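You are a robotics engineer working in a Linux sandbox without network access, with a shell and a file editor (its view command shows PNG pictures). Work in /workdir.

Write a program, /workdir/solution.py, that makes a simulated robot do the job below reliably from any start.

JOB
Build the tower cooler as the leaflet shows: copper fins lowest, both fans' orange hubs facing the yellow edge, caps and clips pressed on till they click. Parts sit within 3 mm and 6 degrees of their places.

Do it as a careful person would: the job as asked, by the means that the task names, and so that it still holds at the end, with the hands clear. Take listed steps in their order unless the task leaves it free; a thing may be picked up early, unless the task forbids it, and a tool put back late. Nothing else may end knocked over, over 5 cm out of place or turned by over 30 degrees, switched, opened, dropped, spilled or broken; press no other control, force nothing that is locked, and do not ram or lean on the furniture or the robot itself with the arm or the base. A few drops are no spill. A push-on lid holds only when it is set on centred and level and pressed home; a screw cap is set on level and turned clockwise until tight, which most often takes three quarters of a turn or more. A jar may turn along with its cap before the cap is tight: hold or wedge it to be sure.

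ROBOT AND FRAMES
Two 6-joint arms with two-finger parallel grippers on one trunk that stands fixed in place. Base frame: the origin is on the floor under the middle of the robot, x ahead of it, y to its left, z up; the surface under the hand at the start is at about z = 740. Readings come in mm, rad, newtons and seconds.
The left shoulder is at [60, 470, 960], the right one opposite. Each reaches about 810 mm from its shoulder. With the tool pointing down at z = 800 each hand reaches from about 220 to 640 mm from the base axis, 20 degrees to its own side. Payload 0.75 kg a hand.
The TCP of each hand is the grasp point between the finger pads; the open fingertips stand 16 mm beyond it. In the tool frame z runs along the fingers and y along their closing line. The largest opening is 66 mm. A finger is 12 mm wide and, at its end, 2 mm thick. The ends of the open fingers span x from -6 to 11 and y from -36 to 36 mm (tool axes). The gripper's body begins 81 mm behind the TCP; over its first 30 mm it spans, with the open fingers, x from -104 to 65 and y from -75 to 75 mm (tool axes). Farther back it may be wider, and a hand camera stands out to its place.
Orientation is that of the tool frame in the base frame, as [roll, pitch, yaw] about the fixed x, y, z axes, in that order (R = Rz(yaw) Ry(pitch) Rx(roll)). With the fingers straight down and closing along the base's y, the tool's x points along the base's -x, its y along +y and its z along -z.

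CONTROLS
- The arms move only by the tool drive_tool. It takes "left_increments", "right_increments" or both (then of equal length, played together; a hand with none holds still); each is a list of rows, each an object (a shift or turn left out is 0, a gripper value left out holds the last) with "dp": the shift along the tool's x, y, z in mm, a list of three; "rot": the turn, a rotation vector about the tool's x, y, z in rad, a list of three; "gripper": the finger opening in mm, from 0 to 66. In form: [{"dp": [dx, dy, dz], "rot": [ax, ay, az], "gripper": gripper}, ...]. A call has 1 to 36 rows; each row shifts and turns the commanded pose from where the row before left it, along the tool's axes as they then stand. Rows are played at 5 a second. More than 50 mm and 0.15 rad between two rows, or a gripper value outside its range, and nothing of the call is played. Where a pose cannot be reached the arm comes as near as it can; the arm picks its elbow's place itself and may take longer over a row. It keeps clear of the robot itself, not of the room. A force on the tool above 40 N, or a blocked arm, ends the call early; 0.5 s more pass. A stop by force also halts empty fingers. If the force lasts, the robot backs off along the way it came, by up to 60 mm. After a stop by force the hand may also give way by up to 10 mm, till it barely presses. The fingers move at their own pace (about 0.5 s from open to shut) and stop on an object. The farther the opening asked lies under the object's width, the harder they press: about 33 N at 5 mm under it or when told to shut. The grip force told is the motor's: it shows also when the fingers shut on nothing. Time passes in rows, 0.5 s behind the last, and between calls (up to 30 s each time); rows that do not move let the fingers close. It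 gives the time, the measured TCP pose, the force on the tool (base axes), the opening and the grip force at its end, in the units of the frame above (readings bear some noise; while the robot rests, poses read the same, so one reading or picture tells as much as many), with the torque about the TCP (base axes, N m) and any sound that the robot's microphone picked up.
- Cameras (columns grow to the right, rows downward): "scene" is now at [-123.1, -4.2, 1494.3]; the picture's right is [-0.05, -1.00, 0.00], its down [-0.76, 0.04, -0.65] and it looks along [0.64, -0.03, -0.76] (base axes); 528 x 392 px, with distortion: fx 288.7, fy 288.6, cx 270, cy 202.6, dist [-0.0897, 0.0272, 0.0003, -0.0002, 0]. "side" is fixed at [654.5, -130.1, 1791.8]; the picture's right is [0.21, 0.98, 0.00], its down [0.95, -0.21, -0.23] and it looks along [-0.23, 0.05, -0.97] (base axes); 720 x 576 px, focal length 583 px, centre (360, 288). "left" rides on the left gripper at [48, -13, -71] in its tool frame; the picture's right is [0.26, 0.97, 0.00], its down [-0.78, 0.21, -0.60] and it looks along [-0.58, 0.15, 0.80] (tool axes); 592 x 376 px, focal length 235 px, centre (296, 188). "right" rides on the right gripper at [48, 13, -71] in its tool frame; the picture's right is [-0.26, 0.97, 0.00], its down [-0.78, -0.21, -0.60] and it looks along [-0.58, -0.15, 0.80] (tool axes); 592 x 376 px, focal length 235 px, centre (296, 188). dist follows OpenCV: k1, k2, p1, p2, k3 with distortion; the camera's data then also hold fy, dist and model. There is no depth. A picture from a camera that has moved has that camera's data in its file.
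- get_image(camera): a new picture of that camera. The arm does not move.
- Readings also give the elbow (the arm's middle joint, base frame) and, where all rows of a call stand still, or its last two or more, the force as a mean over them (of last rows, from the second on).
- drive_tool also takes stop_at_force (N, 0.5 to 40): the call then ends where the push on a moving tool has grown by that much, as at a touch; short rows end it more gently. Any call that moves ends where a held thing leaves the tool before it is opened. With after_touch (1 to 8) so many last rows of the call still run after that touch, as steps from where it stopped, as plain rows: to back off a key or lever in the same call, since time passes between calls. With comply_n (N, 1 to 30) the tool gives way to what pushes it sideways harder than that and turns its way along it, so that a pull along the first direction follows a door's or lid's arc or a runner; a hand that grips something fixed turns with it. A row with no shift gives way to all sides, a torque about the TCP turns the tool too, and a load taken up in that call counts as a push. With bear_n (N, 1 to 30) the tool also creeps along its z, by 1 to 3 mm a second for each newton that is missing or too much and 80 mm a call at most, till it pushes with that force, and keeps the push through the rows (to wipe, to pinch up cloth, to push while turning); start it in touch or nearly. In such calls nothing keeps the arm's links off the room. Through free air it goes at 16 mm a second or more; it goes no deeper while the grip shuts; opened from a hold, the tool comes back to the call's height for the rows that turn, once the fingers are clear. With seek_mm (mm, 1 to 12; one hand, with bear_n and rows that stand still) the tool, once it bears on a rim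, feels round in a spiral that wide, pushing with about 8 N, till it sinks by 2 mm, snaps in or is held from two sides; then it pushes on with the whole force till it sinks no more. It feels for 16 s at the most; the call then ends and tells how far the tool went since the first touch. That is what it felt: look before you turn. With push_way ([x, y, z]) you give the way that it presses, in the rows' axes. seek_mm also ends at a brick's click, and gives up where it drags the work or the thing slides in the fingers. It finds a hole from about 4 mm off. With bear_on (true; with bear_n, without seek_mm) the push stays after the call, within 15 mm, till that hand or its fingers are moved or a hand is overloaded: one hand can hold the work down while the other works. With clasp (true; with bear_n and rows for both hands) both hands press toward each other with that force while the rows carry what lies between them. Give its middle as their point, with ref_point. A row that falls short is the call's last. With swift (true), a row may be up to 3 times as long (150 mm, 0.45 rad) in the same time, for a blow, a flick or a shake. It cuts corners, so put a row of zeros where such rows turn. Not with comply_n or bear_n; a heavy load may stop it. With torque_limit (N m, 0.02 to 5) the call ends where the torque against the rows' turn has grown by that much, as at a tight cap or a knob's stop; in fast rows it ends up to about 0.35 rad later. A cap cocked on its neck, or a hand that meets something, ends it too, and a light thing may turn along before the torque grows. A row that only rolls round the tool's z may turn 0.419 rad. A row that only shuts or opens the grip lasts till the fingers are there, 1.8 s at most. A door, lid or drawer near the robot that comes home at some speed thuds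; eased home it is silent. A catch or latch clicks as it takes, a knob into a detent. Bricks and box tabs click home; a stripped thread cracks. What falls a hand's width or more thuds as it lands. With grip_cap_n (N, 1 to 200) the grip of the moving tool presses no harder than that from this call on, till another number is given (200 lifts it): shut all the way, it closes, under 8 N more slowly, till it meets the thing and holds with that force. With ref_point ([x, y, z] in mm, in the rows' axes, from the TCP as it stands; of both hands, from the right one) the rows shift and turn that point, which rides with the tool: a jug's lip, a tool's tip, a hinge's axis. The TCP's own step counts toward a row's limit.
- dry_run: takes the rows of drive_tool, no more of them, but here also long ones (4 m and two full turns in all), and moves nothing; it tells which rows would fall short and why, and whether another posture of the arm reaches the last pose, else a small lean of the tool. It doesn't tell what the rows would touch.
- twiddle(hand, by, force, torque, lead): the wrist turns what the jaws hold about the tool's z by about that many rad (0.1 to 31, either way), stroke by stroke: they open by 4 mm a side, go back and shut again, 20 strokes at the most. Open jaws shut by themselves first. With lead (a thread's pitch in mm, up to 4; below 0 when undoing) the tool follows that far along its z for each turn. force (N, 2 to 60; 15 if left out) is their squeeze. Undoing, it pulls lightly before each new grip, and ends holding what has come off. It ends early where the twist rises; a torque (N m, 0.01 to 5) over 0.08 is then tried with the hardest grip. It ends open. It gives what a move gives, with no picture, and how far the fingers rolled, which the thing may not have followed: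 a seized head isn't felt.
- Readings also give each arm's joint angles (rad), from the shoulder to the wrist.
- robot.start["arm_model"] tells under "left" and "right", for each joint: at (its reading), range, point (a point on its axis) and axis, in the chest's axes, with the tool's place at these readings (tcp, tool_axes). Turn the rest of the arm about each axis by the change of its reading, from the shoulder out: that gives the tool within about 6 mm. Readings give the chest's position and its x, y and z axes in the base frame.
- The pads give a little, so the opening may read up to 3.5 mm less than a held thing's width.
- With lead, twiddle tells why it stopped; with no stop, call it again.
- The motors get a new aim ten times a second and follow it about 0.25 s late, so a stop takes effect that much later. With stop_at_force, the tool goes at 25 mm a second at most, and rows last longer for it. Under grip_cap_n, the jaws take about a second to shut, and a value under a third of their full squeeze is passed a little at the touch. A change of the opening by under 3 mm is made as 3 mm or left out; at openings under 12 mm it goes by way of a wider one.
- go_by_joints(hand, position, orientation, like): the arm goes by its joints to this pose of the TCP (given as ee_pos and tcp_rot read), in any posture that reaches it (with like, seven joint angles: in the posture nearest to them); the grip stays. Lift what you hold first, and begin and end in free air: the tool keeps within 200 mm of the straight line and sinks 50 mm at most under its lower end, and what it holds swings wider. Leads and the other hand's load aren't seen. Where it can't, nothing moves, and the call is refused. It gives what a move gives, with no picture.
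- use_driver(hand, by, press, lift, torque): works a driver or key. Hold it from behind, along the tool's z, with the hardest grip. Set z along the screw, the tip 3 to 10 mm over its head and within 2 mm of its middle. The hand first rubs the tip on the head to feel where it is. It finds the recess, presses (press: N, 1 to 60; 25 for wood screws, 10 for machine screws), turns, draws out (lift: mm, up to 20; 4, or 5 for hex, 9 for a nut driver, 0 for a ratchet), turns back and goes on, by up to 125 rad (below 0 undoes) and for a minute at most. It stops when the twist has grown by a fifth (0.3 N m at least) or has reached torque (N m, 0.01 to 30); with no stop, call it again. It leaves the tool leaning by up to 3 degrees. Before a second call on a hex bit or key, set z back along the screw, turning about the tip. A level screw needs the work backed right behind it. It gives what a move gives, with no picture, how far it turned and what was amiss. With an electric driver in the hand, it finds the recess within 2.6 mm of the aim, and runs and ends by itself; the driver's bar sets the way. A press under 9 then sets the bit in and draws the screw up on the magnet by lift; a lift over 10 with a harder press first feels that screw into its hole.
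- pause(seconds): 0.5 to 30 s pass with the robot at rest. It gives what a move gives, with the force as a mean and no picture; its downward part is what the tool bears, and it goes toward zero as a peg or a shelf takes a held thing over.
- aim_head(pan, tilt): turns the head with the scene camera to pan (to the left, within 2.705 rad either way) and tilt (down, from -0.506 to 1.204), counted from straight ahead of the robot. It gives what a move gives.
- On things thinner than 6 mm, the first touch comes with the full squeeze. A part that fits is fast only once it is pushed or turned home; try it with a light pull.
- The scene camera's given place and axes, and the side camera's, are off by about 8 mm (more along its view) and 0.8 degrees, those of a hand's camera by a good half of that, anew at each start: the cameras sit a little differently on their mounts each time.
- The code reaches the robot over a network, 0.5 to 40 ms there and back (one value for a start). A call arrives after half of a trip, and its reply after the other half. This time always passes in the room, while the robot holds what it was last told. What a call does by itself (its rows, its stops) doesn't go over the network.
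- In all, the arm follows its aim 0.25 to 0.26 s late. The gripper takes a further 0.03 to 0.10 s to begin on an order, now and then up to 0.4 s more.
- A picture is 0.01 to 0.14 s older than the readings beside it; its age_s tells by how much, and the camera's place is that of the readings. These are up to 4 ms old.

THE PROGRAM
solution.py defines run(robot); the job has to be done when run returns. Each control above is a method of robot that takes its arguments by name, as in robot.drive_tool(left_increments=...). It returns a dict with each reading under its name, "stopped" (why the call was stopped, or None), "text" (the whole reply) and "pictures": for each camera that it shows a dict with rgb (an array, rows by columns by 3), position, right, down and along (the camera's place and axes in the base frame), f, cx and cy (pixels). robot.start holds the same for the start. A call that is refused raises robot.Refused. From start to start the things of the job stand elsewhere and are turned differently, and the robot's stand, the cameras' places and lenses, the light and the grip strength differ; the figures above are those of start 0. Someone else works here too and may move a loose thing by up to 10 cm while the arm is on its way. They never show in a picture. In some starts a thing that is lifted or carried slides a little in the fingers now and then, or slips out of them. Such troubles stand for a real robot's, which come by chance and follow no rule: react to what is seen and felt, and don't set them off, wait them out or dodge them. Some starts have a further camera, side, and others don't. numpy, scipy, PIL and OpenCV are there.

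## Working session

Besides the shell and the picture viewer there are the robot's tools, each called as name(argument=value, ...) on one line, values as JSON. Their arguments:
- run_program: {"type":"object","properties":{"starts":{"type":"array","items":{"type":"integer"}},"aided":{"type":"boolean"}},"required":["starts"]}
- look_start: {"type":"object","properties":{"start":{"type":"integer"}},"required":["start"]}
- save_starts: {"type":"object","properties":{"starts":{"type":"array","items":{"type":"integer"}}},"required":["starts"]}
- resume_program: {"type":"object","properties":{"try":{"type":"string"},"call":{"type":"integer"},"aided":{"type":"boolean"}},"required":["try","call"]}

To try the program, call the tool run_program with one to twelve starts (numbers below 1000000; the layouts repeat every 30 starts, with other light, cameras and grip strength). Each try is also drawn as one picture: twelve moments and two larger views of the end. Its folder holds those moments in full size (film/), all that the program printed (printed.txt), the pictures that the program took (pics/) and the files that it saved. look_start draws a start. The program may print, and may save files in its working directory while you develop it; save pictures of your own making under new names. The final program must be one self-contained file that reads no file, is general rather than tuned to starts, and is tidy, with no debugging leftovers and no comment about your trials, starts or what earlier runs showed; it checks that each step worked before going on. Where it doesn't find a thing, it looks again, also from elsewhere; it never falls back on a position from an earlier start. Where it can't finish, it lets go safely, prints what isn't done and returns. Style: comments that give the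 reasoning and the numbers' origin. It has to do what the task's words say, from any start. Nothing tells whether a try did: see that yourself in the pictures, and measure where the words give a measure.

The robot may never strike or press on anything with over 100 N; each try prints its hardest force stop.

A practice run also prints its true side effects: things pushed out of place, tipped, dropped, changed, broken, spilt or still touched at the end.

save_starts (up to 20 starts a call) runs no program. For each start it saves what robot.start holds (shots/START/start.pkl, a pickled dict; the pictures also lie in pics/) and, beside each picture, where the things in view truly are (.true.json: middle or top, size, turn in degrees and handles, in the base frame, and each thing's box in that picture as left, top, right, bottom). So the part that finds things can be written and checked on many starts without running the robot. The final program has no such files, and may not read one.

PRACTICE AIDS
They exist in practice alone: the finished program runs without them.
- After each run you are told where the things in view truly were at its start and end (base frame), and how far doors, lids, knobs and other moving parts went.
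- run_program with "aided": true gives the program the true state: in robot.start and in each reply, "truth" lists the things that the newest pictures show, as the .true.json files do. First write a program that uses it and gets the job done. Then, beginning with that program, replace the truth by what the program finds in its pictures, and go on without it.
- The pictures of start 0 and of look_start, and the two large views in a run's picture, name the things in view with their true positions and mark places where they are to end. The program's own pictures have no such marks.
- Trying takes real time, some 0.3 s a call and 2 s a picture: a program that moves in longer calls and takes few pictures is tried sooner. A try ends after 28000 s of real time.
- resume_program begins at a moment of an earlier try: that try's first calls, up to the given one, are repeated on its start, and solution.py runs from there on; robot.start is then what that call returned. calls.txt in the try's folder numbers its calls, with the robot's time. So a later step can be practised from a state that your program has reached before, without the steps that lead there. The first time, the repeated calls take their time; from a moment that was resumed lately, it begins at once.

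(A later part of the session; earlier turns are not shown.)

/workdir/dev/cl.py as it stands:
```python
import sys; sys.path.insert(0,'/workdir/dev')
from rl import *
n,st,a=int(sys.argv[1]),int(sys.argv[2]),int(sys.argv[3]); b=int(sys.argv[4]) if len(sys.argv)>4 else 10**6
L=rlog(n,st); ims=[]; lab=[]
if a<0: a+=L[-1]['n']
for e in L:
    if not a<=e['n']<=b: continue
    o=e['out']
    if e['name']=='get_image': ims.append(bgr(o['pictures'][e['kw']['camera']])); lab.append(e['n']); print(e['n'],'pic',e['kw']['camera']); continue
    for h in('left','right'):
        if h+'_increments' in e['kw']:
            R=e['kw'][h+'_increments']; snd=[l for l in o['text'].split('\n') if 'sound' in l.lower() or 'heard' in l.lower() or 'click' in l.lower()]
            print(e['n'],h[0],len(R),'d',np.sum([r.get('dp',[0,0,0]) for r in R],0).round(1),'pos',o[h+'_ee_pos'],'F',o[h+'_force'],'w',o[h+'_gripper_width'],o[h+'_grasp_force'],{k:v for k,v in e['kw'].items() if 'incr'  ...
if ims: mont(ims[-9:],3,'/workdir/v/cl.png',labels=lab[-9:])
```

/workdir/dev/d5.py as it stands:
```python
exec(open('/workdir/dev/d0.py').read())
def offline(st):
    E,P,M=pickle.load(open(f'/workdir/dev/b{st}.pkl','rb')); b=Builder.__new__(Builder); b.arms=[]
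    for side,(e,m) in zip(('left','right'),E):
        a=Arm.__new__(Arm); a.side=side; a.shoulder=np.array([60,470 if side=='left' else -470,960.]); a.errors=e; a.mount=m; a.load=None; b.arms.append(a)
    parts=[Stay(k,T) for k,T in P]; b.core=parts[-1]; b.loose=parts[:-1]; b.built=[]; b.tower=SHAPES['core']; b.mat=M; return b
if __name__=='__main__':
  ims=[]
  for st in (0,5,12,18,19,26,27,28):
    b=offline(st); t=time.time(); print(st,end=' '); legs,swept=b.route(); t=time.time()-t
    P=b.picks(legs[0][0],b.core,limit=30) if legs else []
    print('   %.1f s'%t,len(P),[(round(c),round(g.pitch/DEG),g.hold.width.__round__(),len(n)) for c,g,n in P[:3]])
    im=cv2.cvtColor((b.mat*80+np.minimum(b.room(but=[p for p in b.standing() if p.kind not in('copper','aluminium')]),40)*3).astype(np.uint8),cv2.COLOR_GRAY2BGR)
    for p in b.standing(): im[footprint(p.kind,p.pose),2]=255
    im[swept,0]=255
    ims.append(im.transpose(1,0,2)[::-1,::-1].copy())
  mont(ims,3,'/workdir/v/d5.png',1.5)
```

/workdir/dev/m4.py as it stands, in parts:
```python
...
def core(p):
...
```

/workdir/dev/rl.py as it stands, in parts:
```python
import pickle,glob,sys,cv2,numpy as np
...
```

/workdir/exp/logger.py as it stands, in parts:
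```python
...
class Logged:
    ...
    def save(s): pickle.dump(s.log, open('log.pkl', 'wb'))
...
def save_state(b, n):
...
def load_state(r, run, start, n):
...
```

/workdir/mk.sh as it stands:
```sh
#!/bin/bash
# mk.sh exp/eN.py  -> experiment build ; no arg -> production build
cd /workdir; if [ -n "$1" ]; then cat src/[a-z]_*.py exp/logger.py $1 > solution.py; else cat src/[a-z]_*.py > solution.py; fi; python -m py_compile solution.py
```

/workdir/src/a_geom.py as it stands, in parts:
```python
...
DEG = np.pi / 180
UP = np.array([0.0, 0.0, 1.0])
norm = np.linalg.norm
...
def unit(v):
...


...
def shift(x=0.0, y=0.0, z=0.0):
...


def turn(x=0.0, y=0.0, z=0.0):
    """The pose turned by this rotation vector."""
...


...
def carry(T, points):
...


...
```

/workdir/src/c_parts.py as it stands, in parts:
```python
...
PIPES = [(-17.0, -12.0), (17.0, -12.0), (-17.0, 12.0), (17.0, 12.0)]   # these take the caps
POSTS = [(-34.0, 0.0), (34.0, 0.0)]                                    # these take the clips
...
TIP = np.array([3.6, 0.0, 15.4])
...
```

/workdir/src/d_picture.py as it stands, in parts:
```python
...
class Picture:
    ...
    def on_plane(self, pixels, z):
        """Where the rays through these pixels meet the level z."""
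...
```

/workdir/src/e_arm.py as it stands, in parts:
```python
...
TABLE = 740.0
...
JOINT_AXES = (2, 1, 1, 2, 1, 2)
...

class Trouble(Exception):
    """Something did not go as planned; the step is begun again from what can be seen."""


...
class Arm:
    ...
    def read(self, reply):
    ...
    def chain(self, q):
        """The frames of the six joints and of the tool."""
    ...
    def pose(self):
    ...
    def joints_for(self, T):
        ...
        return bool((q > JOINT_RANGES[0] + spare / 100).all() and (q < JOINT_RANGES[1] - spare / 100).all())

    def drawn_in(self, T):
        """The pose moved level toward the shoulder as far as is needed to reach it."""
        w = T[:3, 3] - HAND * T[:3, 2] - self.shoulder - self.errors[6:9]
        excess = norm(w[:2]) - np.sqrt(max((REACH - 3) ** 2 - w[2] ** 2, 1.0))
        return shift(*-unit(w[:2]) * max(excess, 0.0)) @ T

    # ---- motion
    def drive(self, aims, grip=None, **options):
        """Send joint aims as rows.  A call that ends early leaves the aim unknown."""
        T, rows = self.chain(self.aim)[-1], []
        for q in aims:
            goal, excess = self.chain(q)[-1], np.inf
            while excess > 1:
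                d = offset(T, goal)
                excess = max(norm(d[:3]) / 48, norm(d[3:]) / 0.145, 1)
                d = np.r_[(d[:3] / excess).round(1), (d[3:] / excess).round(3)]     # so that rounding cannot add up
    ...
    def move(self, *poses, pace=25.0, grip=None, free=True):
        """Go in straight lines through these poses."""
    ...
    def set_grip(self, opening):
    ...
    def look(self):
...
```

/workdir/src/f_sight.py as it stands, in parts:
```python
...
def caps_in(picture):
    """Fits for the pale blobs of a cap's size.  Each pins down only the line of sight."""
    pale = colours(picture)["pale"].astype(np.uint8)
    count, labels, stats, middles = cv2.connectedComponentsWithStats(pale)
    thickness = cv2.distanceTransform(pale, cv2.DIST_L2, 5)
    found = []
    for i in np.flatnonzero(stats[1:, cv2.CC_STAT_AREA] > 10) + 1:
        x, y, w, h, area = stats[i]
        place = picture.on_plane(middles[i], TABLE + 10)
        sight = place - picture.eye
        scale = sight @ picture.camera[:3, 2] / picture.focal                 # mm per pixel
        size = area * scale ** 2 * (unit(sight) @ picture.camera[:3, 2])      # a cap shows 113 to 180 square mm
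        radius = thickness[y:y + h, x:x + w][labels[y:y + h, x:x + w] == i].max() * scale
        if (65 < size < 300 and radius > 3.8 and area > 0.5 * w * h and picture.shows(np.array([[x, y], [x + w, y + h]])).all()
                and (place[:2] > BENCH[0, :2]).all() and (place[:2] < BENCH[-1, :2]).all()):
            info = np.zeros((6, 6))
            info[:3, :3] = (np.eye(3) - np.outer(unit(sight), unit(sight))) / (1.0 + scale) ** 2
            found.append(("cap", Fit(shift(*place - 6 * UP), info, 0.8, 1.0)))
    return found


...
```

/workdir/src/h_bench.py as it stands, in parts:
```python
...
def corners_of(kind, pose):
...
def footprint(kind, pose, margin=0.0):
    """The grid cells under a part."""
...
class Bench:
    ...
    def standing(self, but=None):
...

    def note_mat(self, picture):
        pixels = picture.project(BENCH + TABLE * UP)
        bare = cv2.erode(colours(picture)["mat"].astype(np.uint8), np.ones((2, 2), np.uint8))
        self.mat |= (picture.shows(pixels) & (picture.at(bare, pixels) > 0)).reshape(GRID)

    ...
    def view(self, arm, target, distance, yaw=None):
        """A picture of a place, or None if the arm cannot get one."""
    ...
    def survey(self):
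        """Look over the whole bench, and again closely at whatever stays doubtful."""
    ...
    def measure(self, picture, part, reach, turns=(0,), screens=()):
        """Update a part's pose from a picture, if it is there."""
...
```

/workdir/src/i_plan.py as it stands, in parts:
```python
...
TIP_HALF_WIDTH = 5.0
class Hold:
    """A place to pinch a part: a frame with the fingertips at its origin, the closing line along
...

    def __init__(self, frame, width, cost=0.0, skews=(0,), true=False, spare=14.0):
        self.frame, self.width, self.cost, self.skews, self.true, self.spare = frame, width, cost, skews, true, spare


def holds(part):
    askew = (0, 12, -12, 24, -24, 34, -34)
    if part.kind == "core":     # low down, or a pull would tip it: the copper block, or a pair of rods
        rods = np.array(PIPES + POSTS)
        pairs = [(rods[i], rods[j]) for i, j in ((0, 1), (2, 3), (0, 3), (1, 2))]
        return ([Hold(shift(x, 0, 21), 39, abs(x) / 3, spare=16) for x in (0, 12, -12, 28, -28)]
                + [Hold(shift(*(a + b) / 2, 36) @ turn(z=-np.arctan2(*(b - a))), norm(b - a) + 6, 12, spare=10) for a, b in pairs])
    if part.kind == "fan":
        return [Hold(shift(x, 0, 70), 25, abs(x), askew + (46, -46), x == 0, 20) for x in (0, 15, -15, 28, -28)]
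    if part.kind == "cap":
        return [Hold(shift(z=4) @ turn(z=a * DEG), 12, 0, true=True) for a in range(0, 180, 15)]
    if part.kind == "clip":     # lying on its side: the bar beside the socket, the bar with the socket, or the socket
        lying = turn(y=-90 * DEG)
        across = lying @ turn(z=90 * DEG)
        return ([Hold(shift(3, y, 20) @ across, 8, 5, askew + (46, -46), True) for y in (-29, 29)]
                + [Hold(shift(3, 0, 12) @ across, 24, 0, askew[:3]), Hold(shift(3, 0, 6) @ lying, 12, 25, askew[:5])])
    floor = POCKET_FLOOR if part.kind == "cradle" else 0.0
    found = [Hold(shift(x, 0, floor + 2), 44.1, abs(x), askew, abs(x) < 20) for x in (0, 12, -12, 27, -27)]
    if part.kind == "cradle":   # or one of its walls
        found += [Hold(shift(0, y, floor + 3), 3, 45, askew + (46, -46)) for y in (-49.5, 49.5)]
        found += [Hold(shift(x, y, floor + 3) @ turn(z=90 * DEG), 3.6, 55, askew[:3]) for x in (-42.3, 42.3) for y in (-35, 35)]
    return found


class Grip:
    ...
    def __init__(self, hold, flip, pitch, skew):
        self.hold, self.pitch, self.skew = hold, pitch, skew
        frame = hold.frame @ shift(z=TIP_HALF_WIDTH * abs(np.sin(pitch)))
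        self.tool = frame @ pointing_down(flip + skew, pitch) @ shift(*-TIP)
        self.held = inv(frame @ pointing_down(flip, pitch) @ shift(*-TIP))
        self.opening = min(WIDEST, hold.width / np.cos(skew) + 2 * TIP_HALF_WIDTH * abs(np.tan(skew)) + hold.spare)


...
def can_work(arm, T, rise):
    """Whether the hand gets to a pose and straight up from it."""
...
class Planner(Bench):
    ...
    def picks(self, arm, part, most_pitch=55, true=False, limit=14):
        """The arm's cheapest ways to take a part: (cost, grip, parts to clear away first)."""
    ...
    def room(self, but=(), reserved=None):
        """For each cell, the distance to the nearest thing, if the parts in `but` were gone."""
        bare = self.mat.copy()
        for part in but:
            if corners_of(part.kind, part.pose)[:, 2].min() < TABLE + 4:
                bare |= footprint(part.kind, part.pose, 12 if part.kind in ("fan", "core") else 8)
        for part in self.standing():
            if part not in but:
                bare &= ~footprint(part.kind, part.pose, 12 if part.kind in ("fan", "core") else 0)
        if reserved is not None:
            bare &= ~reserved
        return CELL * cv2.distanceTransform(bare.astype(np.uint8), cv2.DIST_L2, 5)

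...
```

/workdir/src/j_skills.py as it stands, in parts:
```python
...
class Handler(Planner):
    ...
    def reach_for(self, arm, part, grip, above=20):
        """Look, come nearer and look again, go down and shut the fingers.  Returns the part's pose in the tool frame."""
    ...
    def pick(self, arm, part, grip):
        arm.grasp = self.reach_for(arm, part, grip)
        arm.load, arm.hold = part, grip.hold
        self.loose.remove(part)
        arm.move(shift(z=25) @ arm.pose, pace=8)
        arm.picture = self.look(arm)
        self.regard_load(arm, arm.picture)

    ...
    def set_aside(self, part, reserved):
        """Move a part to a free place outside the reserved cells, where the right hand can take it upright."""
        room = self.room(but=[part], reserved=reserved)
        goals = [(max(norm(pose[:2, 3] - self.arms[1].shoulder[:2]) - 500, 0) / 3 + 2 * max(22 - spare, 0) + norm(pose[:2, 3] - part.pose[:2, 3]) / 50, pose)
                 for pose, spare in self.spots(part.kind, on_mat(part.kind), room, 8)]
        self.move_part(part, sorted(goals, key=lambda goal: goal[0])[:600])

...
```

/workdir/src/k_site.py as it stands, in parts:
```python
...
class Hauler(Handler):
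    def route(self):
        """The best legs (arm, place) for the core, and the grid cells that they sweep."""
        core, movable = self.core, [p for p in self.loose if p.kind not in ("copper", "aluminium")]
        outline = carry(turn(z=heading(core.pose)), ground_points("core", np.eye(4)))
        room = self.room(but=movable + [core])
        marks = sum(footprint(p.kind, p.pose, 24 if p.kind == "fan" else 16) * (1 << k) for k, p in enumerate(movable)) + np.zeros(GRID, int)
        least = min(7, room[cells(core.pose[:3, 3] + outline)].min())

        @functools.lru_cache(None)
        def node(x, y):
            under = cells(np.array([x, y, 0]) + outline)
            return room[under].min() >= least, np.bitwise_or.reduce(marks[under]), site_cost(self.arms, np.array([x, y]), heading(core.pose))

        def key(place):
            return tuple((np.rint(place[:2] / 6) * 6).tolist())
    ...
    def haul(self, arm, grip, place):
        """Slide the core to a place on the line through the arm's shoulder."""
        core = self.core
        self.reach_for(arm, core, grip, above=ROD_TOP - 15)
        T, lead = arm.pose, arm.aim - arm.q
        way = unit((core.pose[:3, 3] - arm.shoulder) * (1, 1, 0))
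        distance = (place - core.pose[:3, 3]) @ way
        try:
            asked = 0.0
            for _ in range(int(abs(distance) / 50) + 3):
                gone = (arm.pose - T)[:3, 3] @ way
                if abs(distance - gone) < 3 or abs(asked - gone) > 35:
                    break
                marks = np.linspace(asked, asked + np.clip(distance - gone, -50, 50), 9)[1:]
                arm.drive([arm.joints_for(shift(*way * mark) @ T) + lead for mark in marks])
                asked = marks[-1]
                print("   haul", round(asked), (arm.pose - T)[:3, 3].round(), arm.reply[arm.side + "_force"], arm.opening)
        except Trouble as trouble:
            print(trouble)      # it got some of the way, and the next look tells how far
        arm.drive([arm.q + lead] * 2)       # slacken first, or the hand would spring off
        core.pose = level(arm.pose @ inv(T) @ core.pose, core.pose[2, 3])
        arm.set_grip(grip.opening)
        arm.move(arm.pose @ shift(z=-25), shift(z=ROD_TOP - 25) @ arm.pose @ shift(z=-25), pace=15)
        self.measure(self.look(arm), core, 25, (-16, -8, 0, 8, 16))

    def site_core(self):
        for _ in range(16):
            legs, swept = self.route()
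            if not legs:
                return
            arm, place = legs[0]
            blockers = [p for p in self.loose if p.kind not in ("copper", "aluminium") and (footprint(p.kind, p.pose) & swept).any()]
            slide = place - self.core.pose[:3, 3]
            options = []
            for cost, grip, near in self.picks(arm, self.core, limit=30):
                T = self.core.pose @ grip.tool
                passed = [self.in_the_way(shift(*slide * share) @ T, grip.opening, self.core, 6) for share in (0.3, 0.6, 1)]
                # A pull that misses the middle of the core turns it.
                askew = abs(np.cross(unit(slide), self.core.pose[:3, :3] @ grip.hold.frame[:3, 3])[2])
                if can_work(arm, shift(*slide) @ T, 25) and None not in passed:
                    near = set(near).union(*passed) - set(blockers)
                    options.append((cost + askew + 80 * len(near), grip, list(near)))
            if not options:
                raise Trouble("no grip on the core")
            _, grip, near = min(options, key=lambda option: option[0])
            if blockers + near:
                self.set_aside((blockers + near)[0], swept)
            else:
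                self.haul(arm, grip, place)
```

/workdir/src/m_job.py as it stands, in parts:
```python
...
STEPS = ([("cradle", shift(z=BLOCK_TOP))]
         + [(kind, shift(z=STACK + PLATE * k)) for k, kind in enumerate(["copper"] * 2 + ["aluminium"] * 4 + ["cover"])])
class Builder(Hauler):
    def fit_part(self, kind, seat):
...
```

View /workdir/v/d5.png

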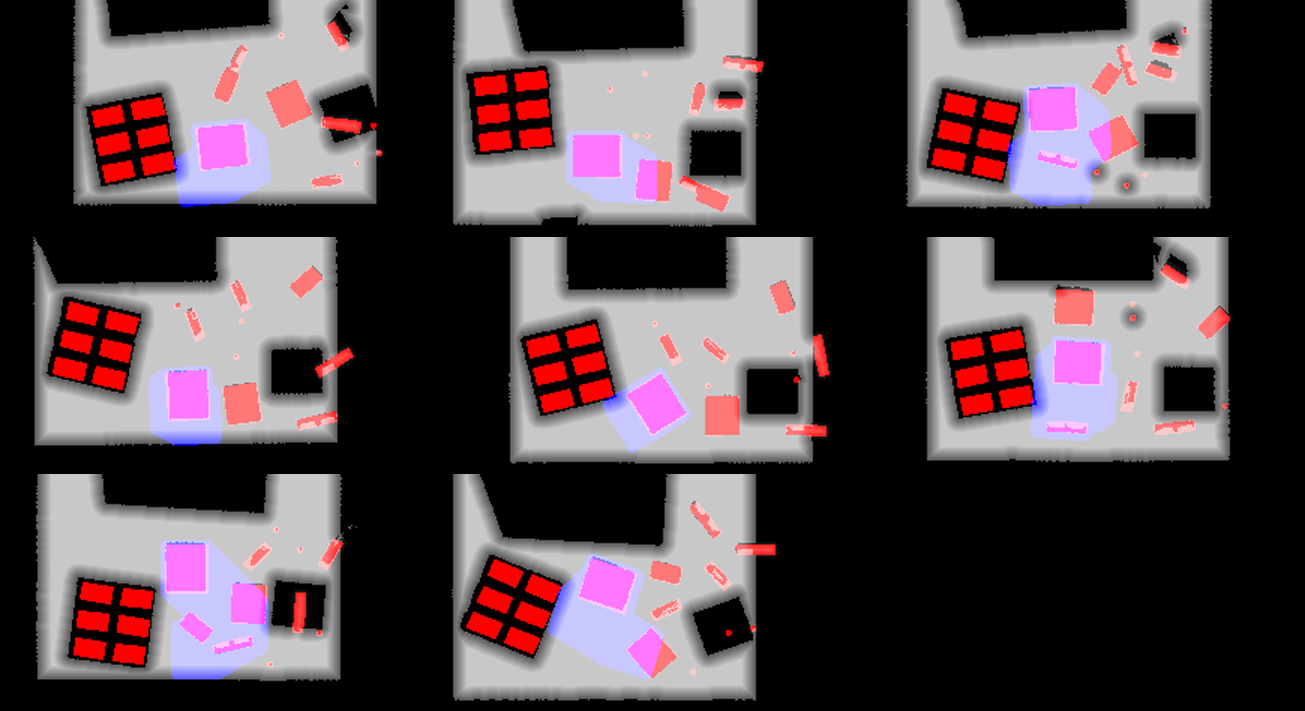

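```bash
cd /workdir && python - <<'EOF'
s=open('src/i_plan.py').read()
s=s.replace('''            if corners_of(part.kind, part.pose)[:, 2].min() < TABLE + 4:
                bare |= footprint''','''            bare |= footprint''')
old=s[s.index('    if part.kind == "core":'):s.index('    if part.kind == "fan":')]
new='''    if part.kind == "core":     # low down, or a pull would tip it: the copper block, a pair of rods or one rod
        rods = np.array(PIPES + POSTS)
        found = [Hold(shift(x, 0, 21), 39, abs(x) / 3, spare=16) for x in (0, 12, -12, 28, -28)]
        found += [Hold(shift(*(a + b) / 2, 36) @ turn(z=-np.arctan2(*(b - a))), norm(b - a) + 6, 12, spare=10, beyond=4)
                  for a, b in rods[[(0, 1), (2, 3), (0, 3), (1, 2)], :]]
        return found + [Hold(shift(x, y, 34) @ turn(z=np.arctan2(y, x) + a * DEG), 6, 20, spare=9, beyond=4) for x, y in rods for a in (-25, 0, 25)]
'''
s=s.replace(old,new)
s=s.replace('''true=False, spare=14.0):
        self.frame, self.width, self.cost, self.skews, self.true, self.spare = frame, width, cost, skews, true, spare''','''true=False, spare=14.0, beyond=0.0):
        self.frame, self.width, self.cost, self.skews, self.true = frame, width, cost, skews, true
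        self.spare = spare      # how much wider the fingers open
        self.beyond = beyond    # how far pitched tips pass the place''')
s=s.replace('''        frame = hold.frame @ shift(z=TIP_HALF_WIDTH * abs(np.sin(pitch)))
''','''        frame = hold.frame @ shift(hold.beyond * np.sign(pitch) * np.cos(flip), 0, TIP_HALF_WIDTH * abs(np.sin(pitch)))
''')
open('src/i_plan.py','w').write(s)
s=open('src/j_skills.py').read()
s=s.replace('self.room(but=[part], reserved=reserved)','self.room(reserved=reserved)')
open('src/j_skills.py','w').write(s)
s=open('src/f_sight.py').read()
s=s.replace('place - 6 * UP','place - 9 * UP').replace('picture.on_plane(middles[i], TABLE + 10)','picture.on_plane(middles[i], TABLE + 12)')
open('src/f_sight.py','w').write(s)
s=open('src/k_site.py').read()
s=s.replace('least = min(7,','least = min(9,')
open('src/k_site.py','w').write(s)
EOF
python dev/d5.py
cat > exp/e9.py <<'EOF'
def run(robot):
    r=Logged(robot); t=time.process_time()
    try:
        b=Builder(r); b.survey(); print('survey',r.n,'%.0f s'%(time.process_time()-t),len(b.loose)); save_state(b,r.n)
        b.site_core()
        for kind,seat in STEPS[:3]:
            print(kind,r.n); save_state(b,r.n); b.fit_part(kind,seat)
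        b.view(b.arms[1],b.core.pose[:3,3]+50*UP,200)
    except Exception: print(traceback.format_exc()[-300:])
    print('cpu %.0f'%(time.process_time()-t)); r.save()
EOF
./mk.sh exp/e9.py
```

```text
0 route 200 -> 83 [('r', array([ 382., -106.])), ('l', array([338., -27.]))]
   0.2 s 30 [(6, 0, 39, 0), (9, 0, 39, 0), (11, 0, 39, 0)]
5 route 200 -> 54 [('l', array([377.,  92.])), ('r', array([328.,   5.]))]
   0.1 s 30 [(6, 0, 39, 0), (10, 0, 39, 0), (11, 0, 39, 0)]
12 route 2400 -> 103 [('r', array([441., -44.])), ('l', array([364.,  60.])), ('r', array([334.,   8.]))]
   0.3 s 25 [(43, 29, 48, 0), (51, 29, 6, 0), (54, 40, 39, 0)]
18 route 156 -> 29 [('l', array([354.,  50.])), ('r', array([324.,  -2.]))]
   0.1 s 30 [(6, 0, 39, 0), (9, 0, 39, 0), (11, 0, 39, 0)]
19 route 200 -> 30 [('r', array([346., -81.])), ('l', array([319., -28.]))]
   0.1 s 30 [(5, 0, 39, 0), (10, 0, 39, 0), (13, 8, 39, 0)]
26 route 649 -> 85 [('r', array([443., -60.])), ('l', array([402.,  -4.])), ('r', array([360., -60.])), ('l', array([326.,   1.]))]
   0.3 s 30 [(10, 0, 39, 0), (11, 0, 39, 0), (14, 8, 39, 0)]
27 route 2400 -> 116 [('r', array([ 398., -129.])), ('l', array([330.,  -7.]))]
   0.3 s 13 [(53, 29, 6, 0), (58, 35, 6, 0), (64, 40, 6, 0)]
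28 route 1777 -> 74 [('r', array([494.,  50.])), ('l', array([415., 126.])), ('r', array([338.,  -3.]))]
   0.4 s 41 [(42, 35, 39, 0), (43, 40, 39, 0), (48, 40, 39, 0)]
```

run_program(starts=[18,27], aided=true)

```text
start 18: the program ran to its end; ended at 80 s after 50 calls; force stops 0; side effects: none; picture: runs/016_start18/film.png
truly, at the start (base frame, mm): cooler core middle [380.0, 10.0, 796.0], turned 2.0 degrees; fan cradle middle [357.0, -134.0, 751.0], turned 97.0 degrees; copper fin pack middle [502.0, 204.0, 759.0], turned -104.0 degrees; copper fin pack middle [601.0, 291.0, 759.0], turned -104.0 degrees; aluminium fin pack middle [455.0, 327.0, 759.0], turned -104.0 degrees; aluminium fin pack middle [575.0, 186.0, 759.0], turned -104.0 degrees; aluminium fin pack middle [429.0, 222.0, 759.0], turned -104.0 degrees; aluminium fin pack middle [528.0, 309.0, 759.0], turned -104.0 degrees; top cover middle [678.0, -308.0, 744.0], turned 131.0 degrees; cooler fan middle [642.0, -133.0, 780.0], turned -156.0 degrees; cooler fan middle [568.0, -10.0, 780.0], turned -160.0 degrees; pipe cap middle [667.0, -275.0, 754.0], turned 30.0 degrees; pipe cap middle [576.0, -134.0, 746.0], turned -103.0 degrees; pipe cap middle [482.0, -120.0, 746.0], turned -153.0 degrees; pipe cap middle [618.0, 38.0, 746.0], turned -175.0 degrees; fan clip middle [464.0, -379.0, 750.0], turned -59.0 degrees
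truly, at the end (base frame, mm): cooler core middle [380.0, 10.0, 796.0], turned 1.0 degrees; fan cradle middle [357.0, -134.0, 751.0], turned 97.0 degrees; copper fin pack middle [502.0, 204.0, 759.0], turned -104.0 degrees; copper fin pack middle [601.0, 291.0, 759.0], turned -104.0 degrees; aluminium fin pack middle [455.0, 327.0, 759.0], turned -104.0 degrees; aluminium fin pack middle [575.0, 186.0, 759.0], turned -104.0 degrees; aluminium fin pack middle [429.0, 222.0, 759.0], turned -104.0 degrees; aluminium fin pack middle [528.0, 309.0, 759.0], turned -104.0 degrees; top cover middle [678.0, -308.0, 744.0], turned 131.0 degrees; cooler fan middle [642.0, -133.0, 780.0], turned -156.0 degrees; cooler fan middle [568.0, -10.0, 780.0], turned -160.0 degrees; pipe cap middle [667.0, -275.0, 754.0], turned 30.0 degrees; pipe cap middle [576.0, -134.0, 746.0], turned -103.0 degrees; pipe cap middle [482.0, -120.0, 746.0], turned -153.0 degrees; pipe cap middle [618.0, 38.0, 746.0], turned -175.0 degrees; fan clip middle [464.0, -379.0, 750.0], turned -59.0 degrees
survey 40 11 s 16
route 156 -> 28 [('l', array([360.,  40.])), ('r', array([334.,  -3.]))]
   measure core 0.78 778 [ 0.43 -0.91 -0.37  0.11  0.18  0.08]
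   measure core 0.76 746 [-0.   -0.09 -0.43 -0.06 -0.01  0.02]
   pick core left pitch 0 skew 0 miss [1.72 0.15 2.43] width 49.8 47.617304093369626
 "solution.py", line 1508, in haul
    self.reach_for(arm, core, grip, above=ROD_TOP - 15)
    ~~~~~~~~~~~~~~^^^^^^^^^^^^^^^^^^^^^^^^^^^^^^^^^^^^^
  File "solution.py", line 1327, in reach_for
    raise Trouble("the fingers missed the %s" % part.kind)
<run_path>.Trouble: the fingers missed the core

cpu 11

start 27: the program ran to its end; ended at 147 s after 94 calls; force stops 0; side effects: none; picture: runs/016_start27/film.png
truly, at the start (base frame, mm): cooler core middle [546.0, 22.0, 796.0], turned -179.0 degrees; fan cradle middle [453.0, -144.0, 751.0], turned -92.0 degrees; copper fin pack middle [393.0, 164.0, 759.0], turned -97.0 degrees; copper fin pack middle [481.0, 261.0, 759.0], turned -97.0 degrees; aluminium fin pack middle [332.0, 281.0, 759.0], turned -97.0 degrees; aluminium fin pack middle [467.0, 154.0, 759.0], turned -97.0 degrees; aluminium fin pack middle [318.0, 174.0, 759.0], turned -97.0 degrees; aluminium fin pack middle [407.0, 271.0, 759.0], turned -97.0 degrees; top cover middle [389.0, -5.0, 744.0], turned -129.0 degrees; cooler fan middle [578.0, -168.0, 780.0], turned -45.0 degrees; cooler fan middle [587.0, -362.0, 780.0], turned -31.0 degrees; pipe cap middle [290.0, -203.0, 746.0], turned -142.0 degrees; pipe cap middle [375.0, -332.0, 746.0], turned -95.0 degrees; pipe cap middle [651.0, -217.0, 746.0], turned 131.0 degrees; pipe cap middle [598.0, -280.0, 746.0], turned -111.0 degrees; fan clip middle [429.0, -278.0, 754.0], turned 87.0 degrees
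truly, at the end (base frame, mm): cooler core middle [536.0, 11.0, 796.0], turned -179.0 degrees; fan cradle middle [309.0, -278.0, 751.0], turned -180.0 degrees; copper fin pack middle [393.0, 164.0, 759.0], turned -97.0 degrees; copper fin pack middle [481.0, 261.0, 759.0], turned -97.0 degrees; aluminium fin pack middle [332.0, 281.0, 759.0], turned -97.0 degrees; aluminium fin pack middle [467.0, 154.0, 759.0], turned -97.0 degrees; aluminium fin pack middle [318.0, 174.0, 759.0], turned -97.0 degrees; aluminium fin pack middle [407.0, 271.0, 759.0], turned -97.0 degrees; top cover middle [310.0, -158.0, 744.0], turned -59.0 degrees; cooler fan middle [578.0, -168.0, 780.0], turned -45.0 degrees; cooler fan middle [587.0, -362.0, 780.0], turned -31.0 degrees; pipe cap middle [290.0, -203.0, 746.0], turned -142.0 degrees; pipe cap middle [375.0, -332.0, 746.0], turned -95.0 degrees; pipe cap middle [651.0, -217.0, 746.0], turned 131.0 degrees; pipe cap middle [598.0, -280.0, 746.0], turned -111.0 degrees; fan clip middle [429.0, -278.0, 754.0], turned 87.0 degrees
survey 40 9 s 16
route 2400 -> 116 [('r', array([ 398., -130.])), ('l', array([329.,  -8.]))]
   measure cradle 0.9 320 [-0.24 -0.41 -0.48  0.14  0.01  0.01]
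   measure cradle 0.86 255 [-0.15  0.11 -0.24  0.09 -0.09  0.03]
   pick cradle right pitch 0 skew 0 miss [-0.85 -1.19 -1.65] width 43.3 44.1
   load cradle 0.79 226 [-0.49 -0.04  0.62  0.39  0.15 -0.01]
   put miss [0.37 1.31 0.51]
route 2400 -> 128 [('l', array([532.,  33.])), ('r', array([470., -33.])), ('l', array([407.,  45.])), ('r', array([351., -38.])), ('l', array([331.,  -3.]))]
   measure cover 0.96 205 [-0.24 -0.07 -0.93 -0.05  0.02  0.06]
   measure cover 0.88 203 [-0.14  0.05  0.11  0.   -0.03  0.05]
   pick cover right pitch 0 skew 0 miss [ 1.31 -1.21 -0.8 ] width 42.9 44.1
   load cover 0.77 185 [ 0.71 -0.07  1.01 -0.   -0.5   0.17]
   put miss [-0.29 -1.56  0.53]
route 2400 -> 1032 [('r', array([525.,  -2.])), ('l', array([539., -16.])), ('r', array([496., -57.]))]
   measure core 0.83 609 [-0.28 -1.21 -0.35  0.18 -0.19 -0.06]
   measure core 0.84 396 [-0.14 -0.1  -0.4   0.16  0.03  0.09]
   pick core right pitch 45 skew 0 miss [-3.04  0.15 -0.39] width 5.9 6
right arm stopped: stopped in row 8 (right hand): the held thing left the tool; the commanded pose is now the measured one
   measure core 0.82 559 [-14.69 -16.34   0.12  -0.12   0.02  -0.62]
route 2400 -> 1055 [('r', array([523.,  -4.])), ('l', array([537., -19.])), ('r', array([501., -53.]))]
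   measure core 0.85 621 [-0.2  -0.    0.06  0.07 -0.03  0.11]
   measure core 0.85 445 [ 0.34  0.06  0.02  0.05  0.01 -0.02]
   pick core right pitch 29 skew 0 miss [ 0.47 -0.79  0.78] width 51.4 47.617304093369626
 "solution.py", line 1508, in haul
    self.reach_for(arm, core, grip, above=ROD_TOP - 15)
    ~~~~~~~~~~~~~~^^^^^^^^^^^^^^^^^^^^^^^^^^^^^^^^^^^^^
  File "solution.py", line 1327, in reach_for
    raise Trouble("the fingers missed the %s" % part.kind)
<run_path>.Trouble: the fingers missed the core

cpu 12
```

```bash
cd /workdir && python dev/cl.py 16 27 72 | cut -c1-220
```

```text
72 r 17 d [ -85.2 -207.7  -63.5] pos [492.5, -45.0, 903.6] F [-2.1, -2.0, 1.4] w 14.8 0.0   
73 pic right
74 r 6 d [-31.9   3.1  56.3] pos [523.7, 7.2, 885.9] F [-3.9, -3.4, -0.6] w 14.8 0.1   
75 pic right
76 r 1 d [9.9 1.8 8.1] pos [524.5, 8.2, 876.5] F [-0.6, -0.9, 1.8] w 14.8 0.0   
77 r 12 d [53.5  1.7 58.4] pos [524.6, 10.5, 794.9] F [-1.7, -3.2, 1.2] w 14.4 0.0   
78 r 1 d [11.7 -2.7  3. ] pos [524.0, 10.6, 791.0] F [0.2, -0.4, 0.9] w 14.8 0.1   
79 r 4 d [0. 0. 0.] pos [524.1, 9.9, 790.3] F [0.0, 0.5, 3.2] w 5.9 20.8   
80 r 8 d [ 21.2   9.1 -21.5] pos [502.7, -16.4, 781.5] F [1.8, 1.2, -1.5] w 0.0 16.6  stopped in row 8 (right hand): the held thing left the tool; the commanded pose is now the measured one 
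81 r 2 d [11.  -0.3  3.5] pos [500.6, -17.3, 779.6] F [0.3, 0.1, 0.6] w 0.0 16.3   
82 r 4 d [0. 0. 0.] pos [503.6, -20.5, 778.8] F [0.2, -1.1, 0.6] w 15.2 0.0   
83 r 11 d [-75.2  -9.  -95.5] pos [494.9, -36.9, 878.5] F [1.4, 0.4, -1.9] w 15.2 0.1   
84 pic right
85 r 6 d [-30.   -1.8 -12.7] pos [508.4, -27.6, 924.2] F [-3.4, -3.7, -0.4] w 57.7 0.0   
86 pic right
87 r 6 d [-25.3   2.   52.7] pos [535.0, 13.8, 890.4] F [-4.0, -4.8, 0.0] w 57.7 0.0   
88 pic right
89 r 1 d [ 9.1 -3.5 10.3] pos [535.2, 14.5, 883.5] F [1.2, 0.3, 1.8] w 57.7 0.2   
90 r 12 d [42.6  4.6 75. ] pos [536.6, 13.8, 796.7] F [0.3, 1.2, 0.3] w 57.7 0.1   
91 r 1 d [-8.1  1.6 -8.5] pos [535.2, 13.0, 791.4] F [4.8, 3.6, -1.6] w 57.7 0.1   
92 r 4 d [0. 0. 0.] pos [532.8, 14.4, 791.0] F [1.4, 2.7, -0.6] w 51.4 20.9   
93 r 4 d [0. 0. 0.] pos [532.8, 15.5, 791.0] F [4.5, 3.7, -1.3] w 57.4 0.1   
94 r 8 d [-56.1 -10.1 -95.9] pos [535.2, 10.7, 891.7] F [0.1, 0.3, -1.3] w 57.4 0.0   
```

View /workdir/v/cl.png

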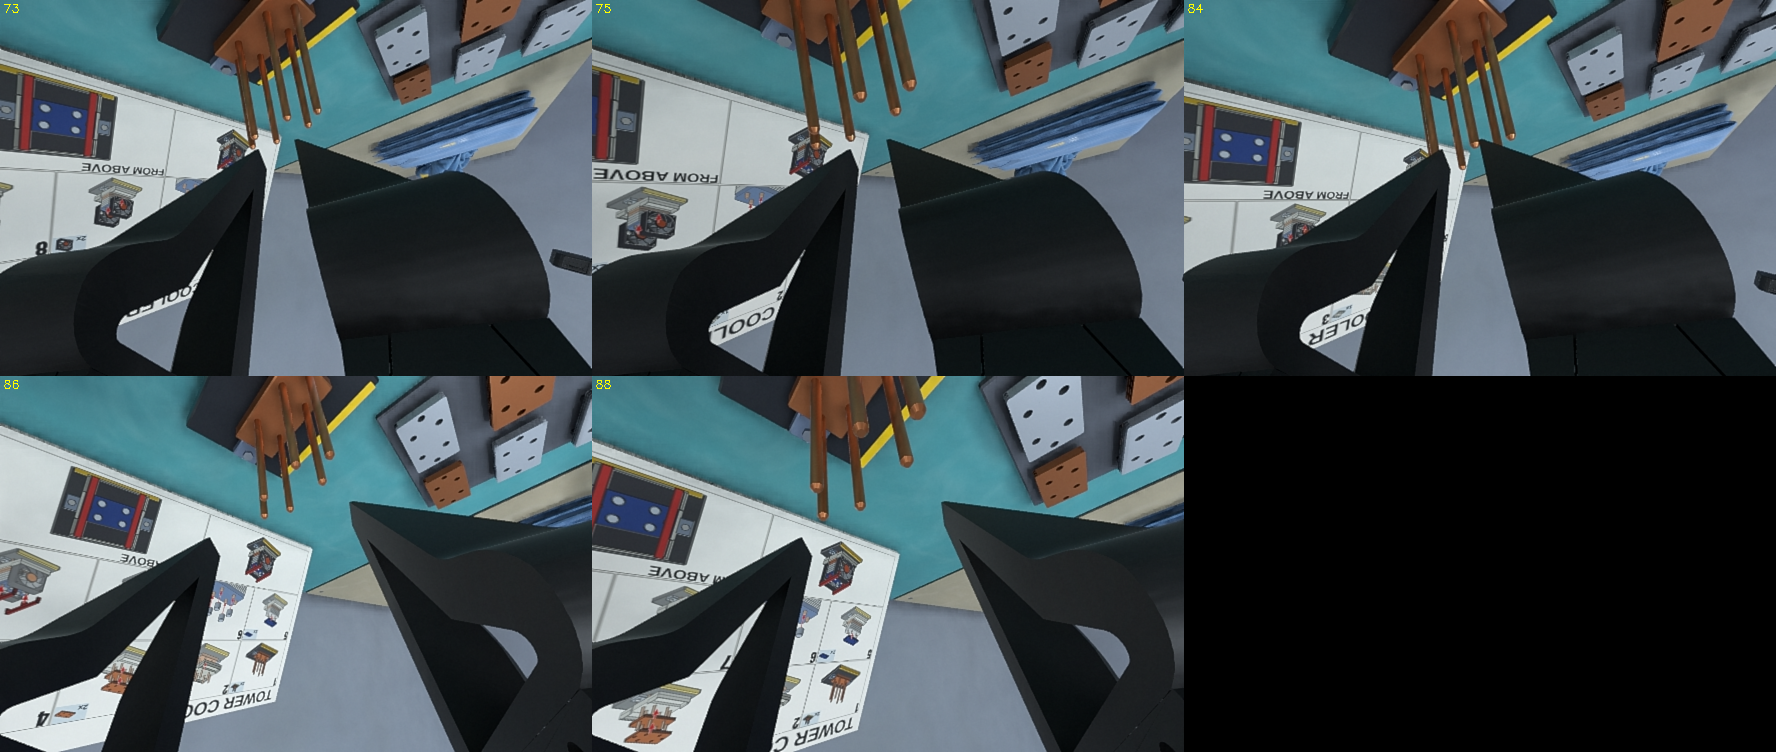

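```bash
cd /workdir && python - <<'EOF'
s=open('src/e_arm.py').read()
s=s.replace('''

class Trouble(''','''
STIFFNESS = np.array([87, 290, 190, 77, 200, 40]) * 1e3     # N mm per rad, from the joints' lag under a known pull


class Trouble(''',1)
s=s.replace('''    # ---- motion
''','''    def strain(self, q, force):
        """How far the joints' aims must lead for the fingertips to exert this force."""
        frames = self.chain(q)
        tips = carry(frames[-1], TIP)
        return np.array([np.cross(tips - T[:3, 3], force) @ T[:3, k] for T, k in zip(frames, JOINT_AXES)]) / STIFFNESS

    # ---- motion
''')
open('src/e_arm.py','w').write(s)
EOF
cat > exp/e11.py <<'EOF'
def run(robot):
    r=Logged(robot); b=load_state(r,16,27,40); arm=b.arms[1]; core=b.core
    try:
        for L in (0,7,13):
            way=unit((arm.shoulder-core.pose[:3,3])*(1,1,0)); F=np.c_[way,np.cross(UP,way),UP]
            P=[(c,g) for c,g,n in b.picks(arm,core,limit=40) if g.hold.width==6 and not n]
            grip=min(P,key=lambda x:x[0]+300*abs((core.pose@x[1].tool)[:3,1]@way))[1]
            b.reach_for(arm,core,grip,above=97); T=arm.pose; lead=arm.aim-arm.q; c0=core.pose; f0=np.array(arm.reply['right_force'])
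            print('L',L,'normal share',abs(T[:3,1]@way))
            try:
                for s,d in((.5,0),(1,0),(1,5),(1,10),(1,15),(1,20)):
                    q=arm.joints_for(shift(*way*d)@T); arm.drive([q+lead+s*arm.strain(q,way*(22-0.8*L)+L*UP)]*2)
                    print(d,((arm.pose-T)[:3,3]@F).round(1),((arm.reply['right_force']-f0)@F).round(1),arm.opening)
            except Trouble as e: print(e)
            arm.drive([arm.q+lead]*2); H=arm.pose; arm.set_grip(grip.opening); arm.move(arm.pose@shift(z=-25),shift(z=87)@arm.pose@shift(z=-25),pace=15)
            b.measure(b.look(arm),core,25,(-8,0,8)); print('hand',((H-T)[:3,3]@F).round(1),'rod',((core.pose@grip.hold.frame-c0@grip.hold.frame)[:3,3]@F).round(1))
    except Exception: print(traceback.format_exc()[-300:])
    r.save()
EOF
./mk.sh exp/e11.py
```

```text
(no output)
```

resume_program(try="016_start27", call=40, aided=true)

```text
start 27: the program ran to its end; ended at 126 s after 53 calls; force stops 0; side effects: none; picture: runs/017_start27/film.png
truly, at the start (base frame, mm): cooler core middle [546.0, 22.0, 796.0], turned -179.0 degrees; fan cradle middle [453.0, -144.0, 751.0], turned -92.0 degrees; copper fin pack middle [393.0, 164.0, 759.0], turned -97.0 degrees; copper fin pack middle [481.0, 261.0, 759.0], turned -97.0 degrees; aluminium fin pack middle [332.0, 281.0, 759.0], turned -97.0 degrees; aluminium fin pack middle [467.0, 154.0, 759.0], turned -97.0 degrees; aluminium fin pack middle [318.0, 174.0, 759.0], turned -97.0 degrees; aluminium fin pack middle [407.0, 271.0, 759.0], turned -97.0 degrees; top cover middle [389.0, -5.0, 744.0], turned -129.0 degrees; cooler fan middle [578.0, -168.0, 780.0], turned -45.0 degrees; cooler fan middle [587.0, -362.0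, 780.0], turned -31.0 degrees; pipe cap middle [290.0, -203.0, 746.0], turned -142.0 degrees; pipe cap middle [375.0, -332.0, 746.0], turned -95.0 degrees; pipe cap middle [651.0, -217.0, 746.0], turned 131.0 degrees; pipe cap middle [598.0, -280.0, 746.0], turned -111.0 degrees; fan clip middle [429.0, -278.0, 754.0], turned 87.0 degrees
truly, at the end (base frame, mm): cooler core middle [530.0, 8.0, 796.0], turned -172.0 degrees; fan cradle middle [453.0, -144.0, 751.0], turned -92.0 degrees; copper fin pack middle [393.0, 164.0, 759.0], turned -97.0 degrees; copper fin pack middle [481.0, 261.0, 759.0], turned -97.0 degrees; aluminium fin pack middle [332.0, 281.0, 759.0], turned -97.0 degrees; aluminium fin pack middle [467.0, 154.0, 759.0], turned -97.0 degrees; aluminium fin pack middle [318.0, 174.0, 759.0], turned -97.0 degrees; aluminium fin pack middle [407.0, 271.0, 759.0], turned -97.0 degrees; top cover middle [389.0, -5.0, 744.0], turned -129.0 degrees; cooler fan middle [578.0, -168.0, 780.0], turned -45.0 degrees; cooler fan middle [587.0, -362.0, 780.0], turned -31.0 degrees; pipe cap middle [290.0, -203.0, 746.0], turned -142.0 degrees; pipe cap middle [375.0, -332.0, 746.0], turned -95.0 degrees; pipe cap middle [651.0, -217.0, 746.0], turned 131.0 degrees; pipe cap middle [598.0, -280.0, 746.0], turned -111.0 degrees; fan clip middle [429.0, -278.0, 754.0], turned 87.0 degrees
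   measure core 0.83 616 [-0.42 -1.29 -0.49  0.23 -0.17 -0.08]
   measure core 0.84 388 [ 0.06  0.13 -0.16  0.1  -0.03  0.19]
   pick core right pitch 45 skew 0 miss [1.16 0.15 0.79] width 5.9 6
L 0 normal share 0.27401058648832977
0 [ 0.1  0.  -0.1] [-7.9  0.3  4. ] 5.9
0 [0.3 0.  0.1] [-18.7   0.9   2.7] 5.9
5 [ 4.9  1.1 -1.1] [-23.3   0.4   0.5] 5.5
right arm stopped: stopped in row 2 (right hand): the held thing left the tool; the commanded pose is now the measured one
   measure core 0.83 550 [ 1.21  1.16  0.57 -0.21  0.08  0.19]
hand [ 18.8   4.4 -10.1] rod [1.8 0.1 0.5]
   measure core 0.84 605 [ 0.11 -0.13 -0.41  0.1  -0.04 -0.01]
   measure core 0.84 382 [ 0.23  0.31 -0.22  0.06 -0.02  0.18]
   pick core right pitch 45 skew 0 miss [-0.88 -0.41 -1.03] width 5.9 6
L 7 normal share 0.28029546747434836
0 [-0. -0.  0.] [-4.2 -1.9  0.4] 5.9
0 [ 0.1 -0.1 -0. ] [-4.7 -0.5 -1.3] 5.9
5 [0.5 0.1 0.1] [-20.7  -1.   -4.1] 5.9
10 [5.  0.6 0.2] [-22.4   0.2  -3. ] 5.9
15 [ 9.7  0.7 -0.1] [-23.9   0.5  -4. ] 5.9
20 [14.2  1.1 -0.1] [-23.6   0.7  -3.2] 5.9
   measure core 0.83 519 [ 6.46  6.58  0.33 -0.07  0.03 -0.15]
hand [13.9  1.2 -0.4] rod [9.3 0.2 0.3]
   measure core 0.81 645 [-0.91 -0.26 -0.25  0.14  0.11 -0.06]
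   measure core 0.82 519 [ 0.81  0.09  0.2  -0.07 -0.07  0.09]
   pick core right pitch 29 skew 0 miss [-0.28 -0.18 -0.16] width 5.9 6
L 13 normal share 0.3337711285077032
0 [ 0.1 -0.2  0.1] [ 2.   2.  -7.3] 5.9
0 [ 0.2 -0.2  0.1] [-3.3  0.8 -9.9] 5.9
5 [ 0.5 -0.3  0.1] [-16.5  -0.7  -9.8] 5.9
10 [4.2 0.2 0.6] [-17.7   1.3 -10. ] 5.9
15 [9.9 0.9 0.5] [-17.5   1.7  -8.8] 5.9
20 [14.4  1.2  0.8] [-18.2   0.   -9.9] 5.5
   measure core 0.8 548 [ 8.81  6.38  0.38  0.07 -0.05  6.52]
hand [14.4  1.3  0.6] rod [13.3  1.3  0.4]
```

```bash
cd /workdir
python - <<'EOF'
s=open('src/i_plan.py').read()
s=s.replace('''        rods = np.array(PIPES + POSTS)
''','').replace('''        found += [Hold(shift(*(a + b) / 2, 36) @ turn(z=-np.arctan2(*(b - a))), norm(b - a) + 6, 12, spare=10, beyond=4)
                  for a, b in rods[[(0, 1), (2, 3), (0, 3), (1, 2)], :]]
''','''        found += [Hold(shift(0, y, 36) @ turn(z=90 * DEG), 40, 12, spare=10, beyond=5) for y in (-12, 12)]
''').replace('''6, 20, spare=9, beyond=4) for x, y in rods for a in (-25, 0, 25)]''','''6, 25, spare=9, beyond=5)
                        for x, y in PIPES + POSTS for a in (-25, 0, 25)]''')
open('src/i_plan.py','w').write(s)
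s=open('src/k_site.py').read()
s=s.replace('''        try:
            asked = 0.0
''','''        # Taking a third of the weight lowers the friction enough for a weak grip to hold.
        force = 15 * np.sign(distance) * way + 12 * UP
        try:
            arm.drive([arm.q + lead + arm.strain(arm.q, 12 * UP)] * 2)
            asked = 0.0
''').replace('''                arm.drive([arm.joints_for(shift(*way * mark) @ T) + lead for mark in marks])
''','''                arm.drive([q + lead + arm.strain(q, force) for q in (arm.joints_for(shift(*way * mark) @ T) for mark in marks)])
''').replace('''                    options.append((cost + askew + 80''','''                    options.append((cost + askew + 20 * rubbing + 80''').replace('''                if can_work(arm, shift(*slide)''','''                rubbing = 1 - (unit(slide) @ T[:3, 1]) ** 2     # and one along the pads hangs on their friction
                if can_work(arm, shift(*slide)''').replace('for _ in range(16):','for _ in range(30):')
open('src/k_site.py','w').write(s)
s=open('src/j_skills.py').read()
s=s.replace('''        self.loose.remove(part)
''','''        self.take_away(part)
''')
open('src/j_skills.py','w').write(s)
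s=open('src/h_bench.py').read()
s=s.replace('''    def note_mat(''','''    def take_away(self, part):
        """What lay with bare mat all round it leaves bare mat."""
        self.loose.remove(part)
        under = footprint(part.kind, part.pose, 12 if part.kind == "fan" else 8)
        around = footprint(part.kind, part.pose, 20) & ~under
        for other in self.standing():
            around &= ~footprint(other.kind, other.pose, 8)
        if around.any() and self.mat[around].mean() > 0.85:
            self.mat |= under

    def note_mat(''')
open('src/h_bench.py','w').write(s)
EOF
./mk.sh exp/e9.py
```

```text
(no output)
```

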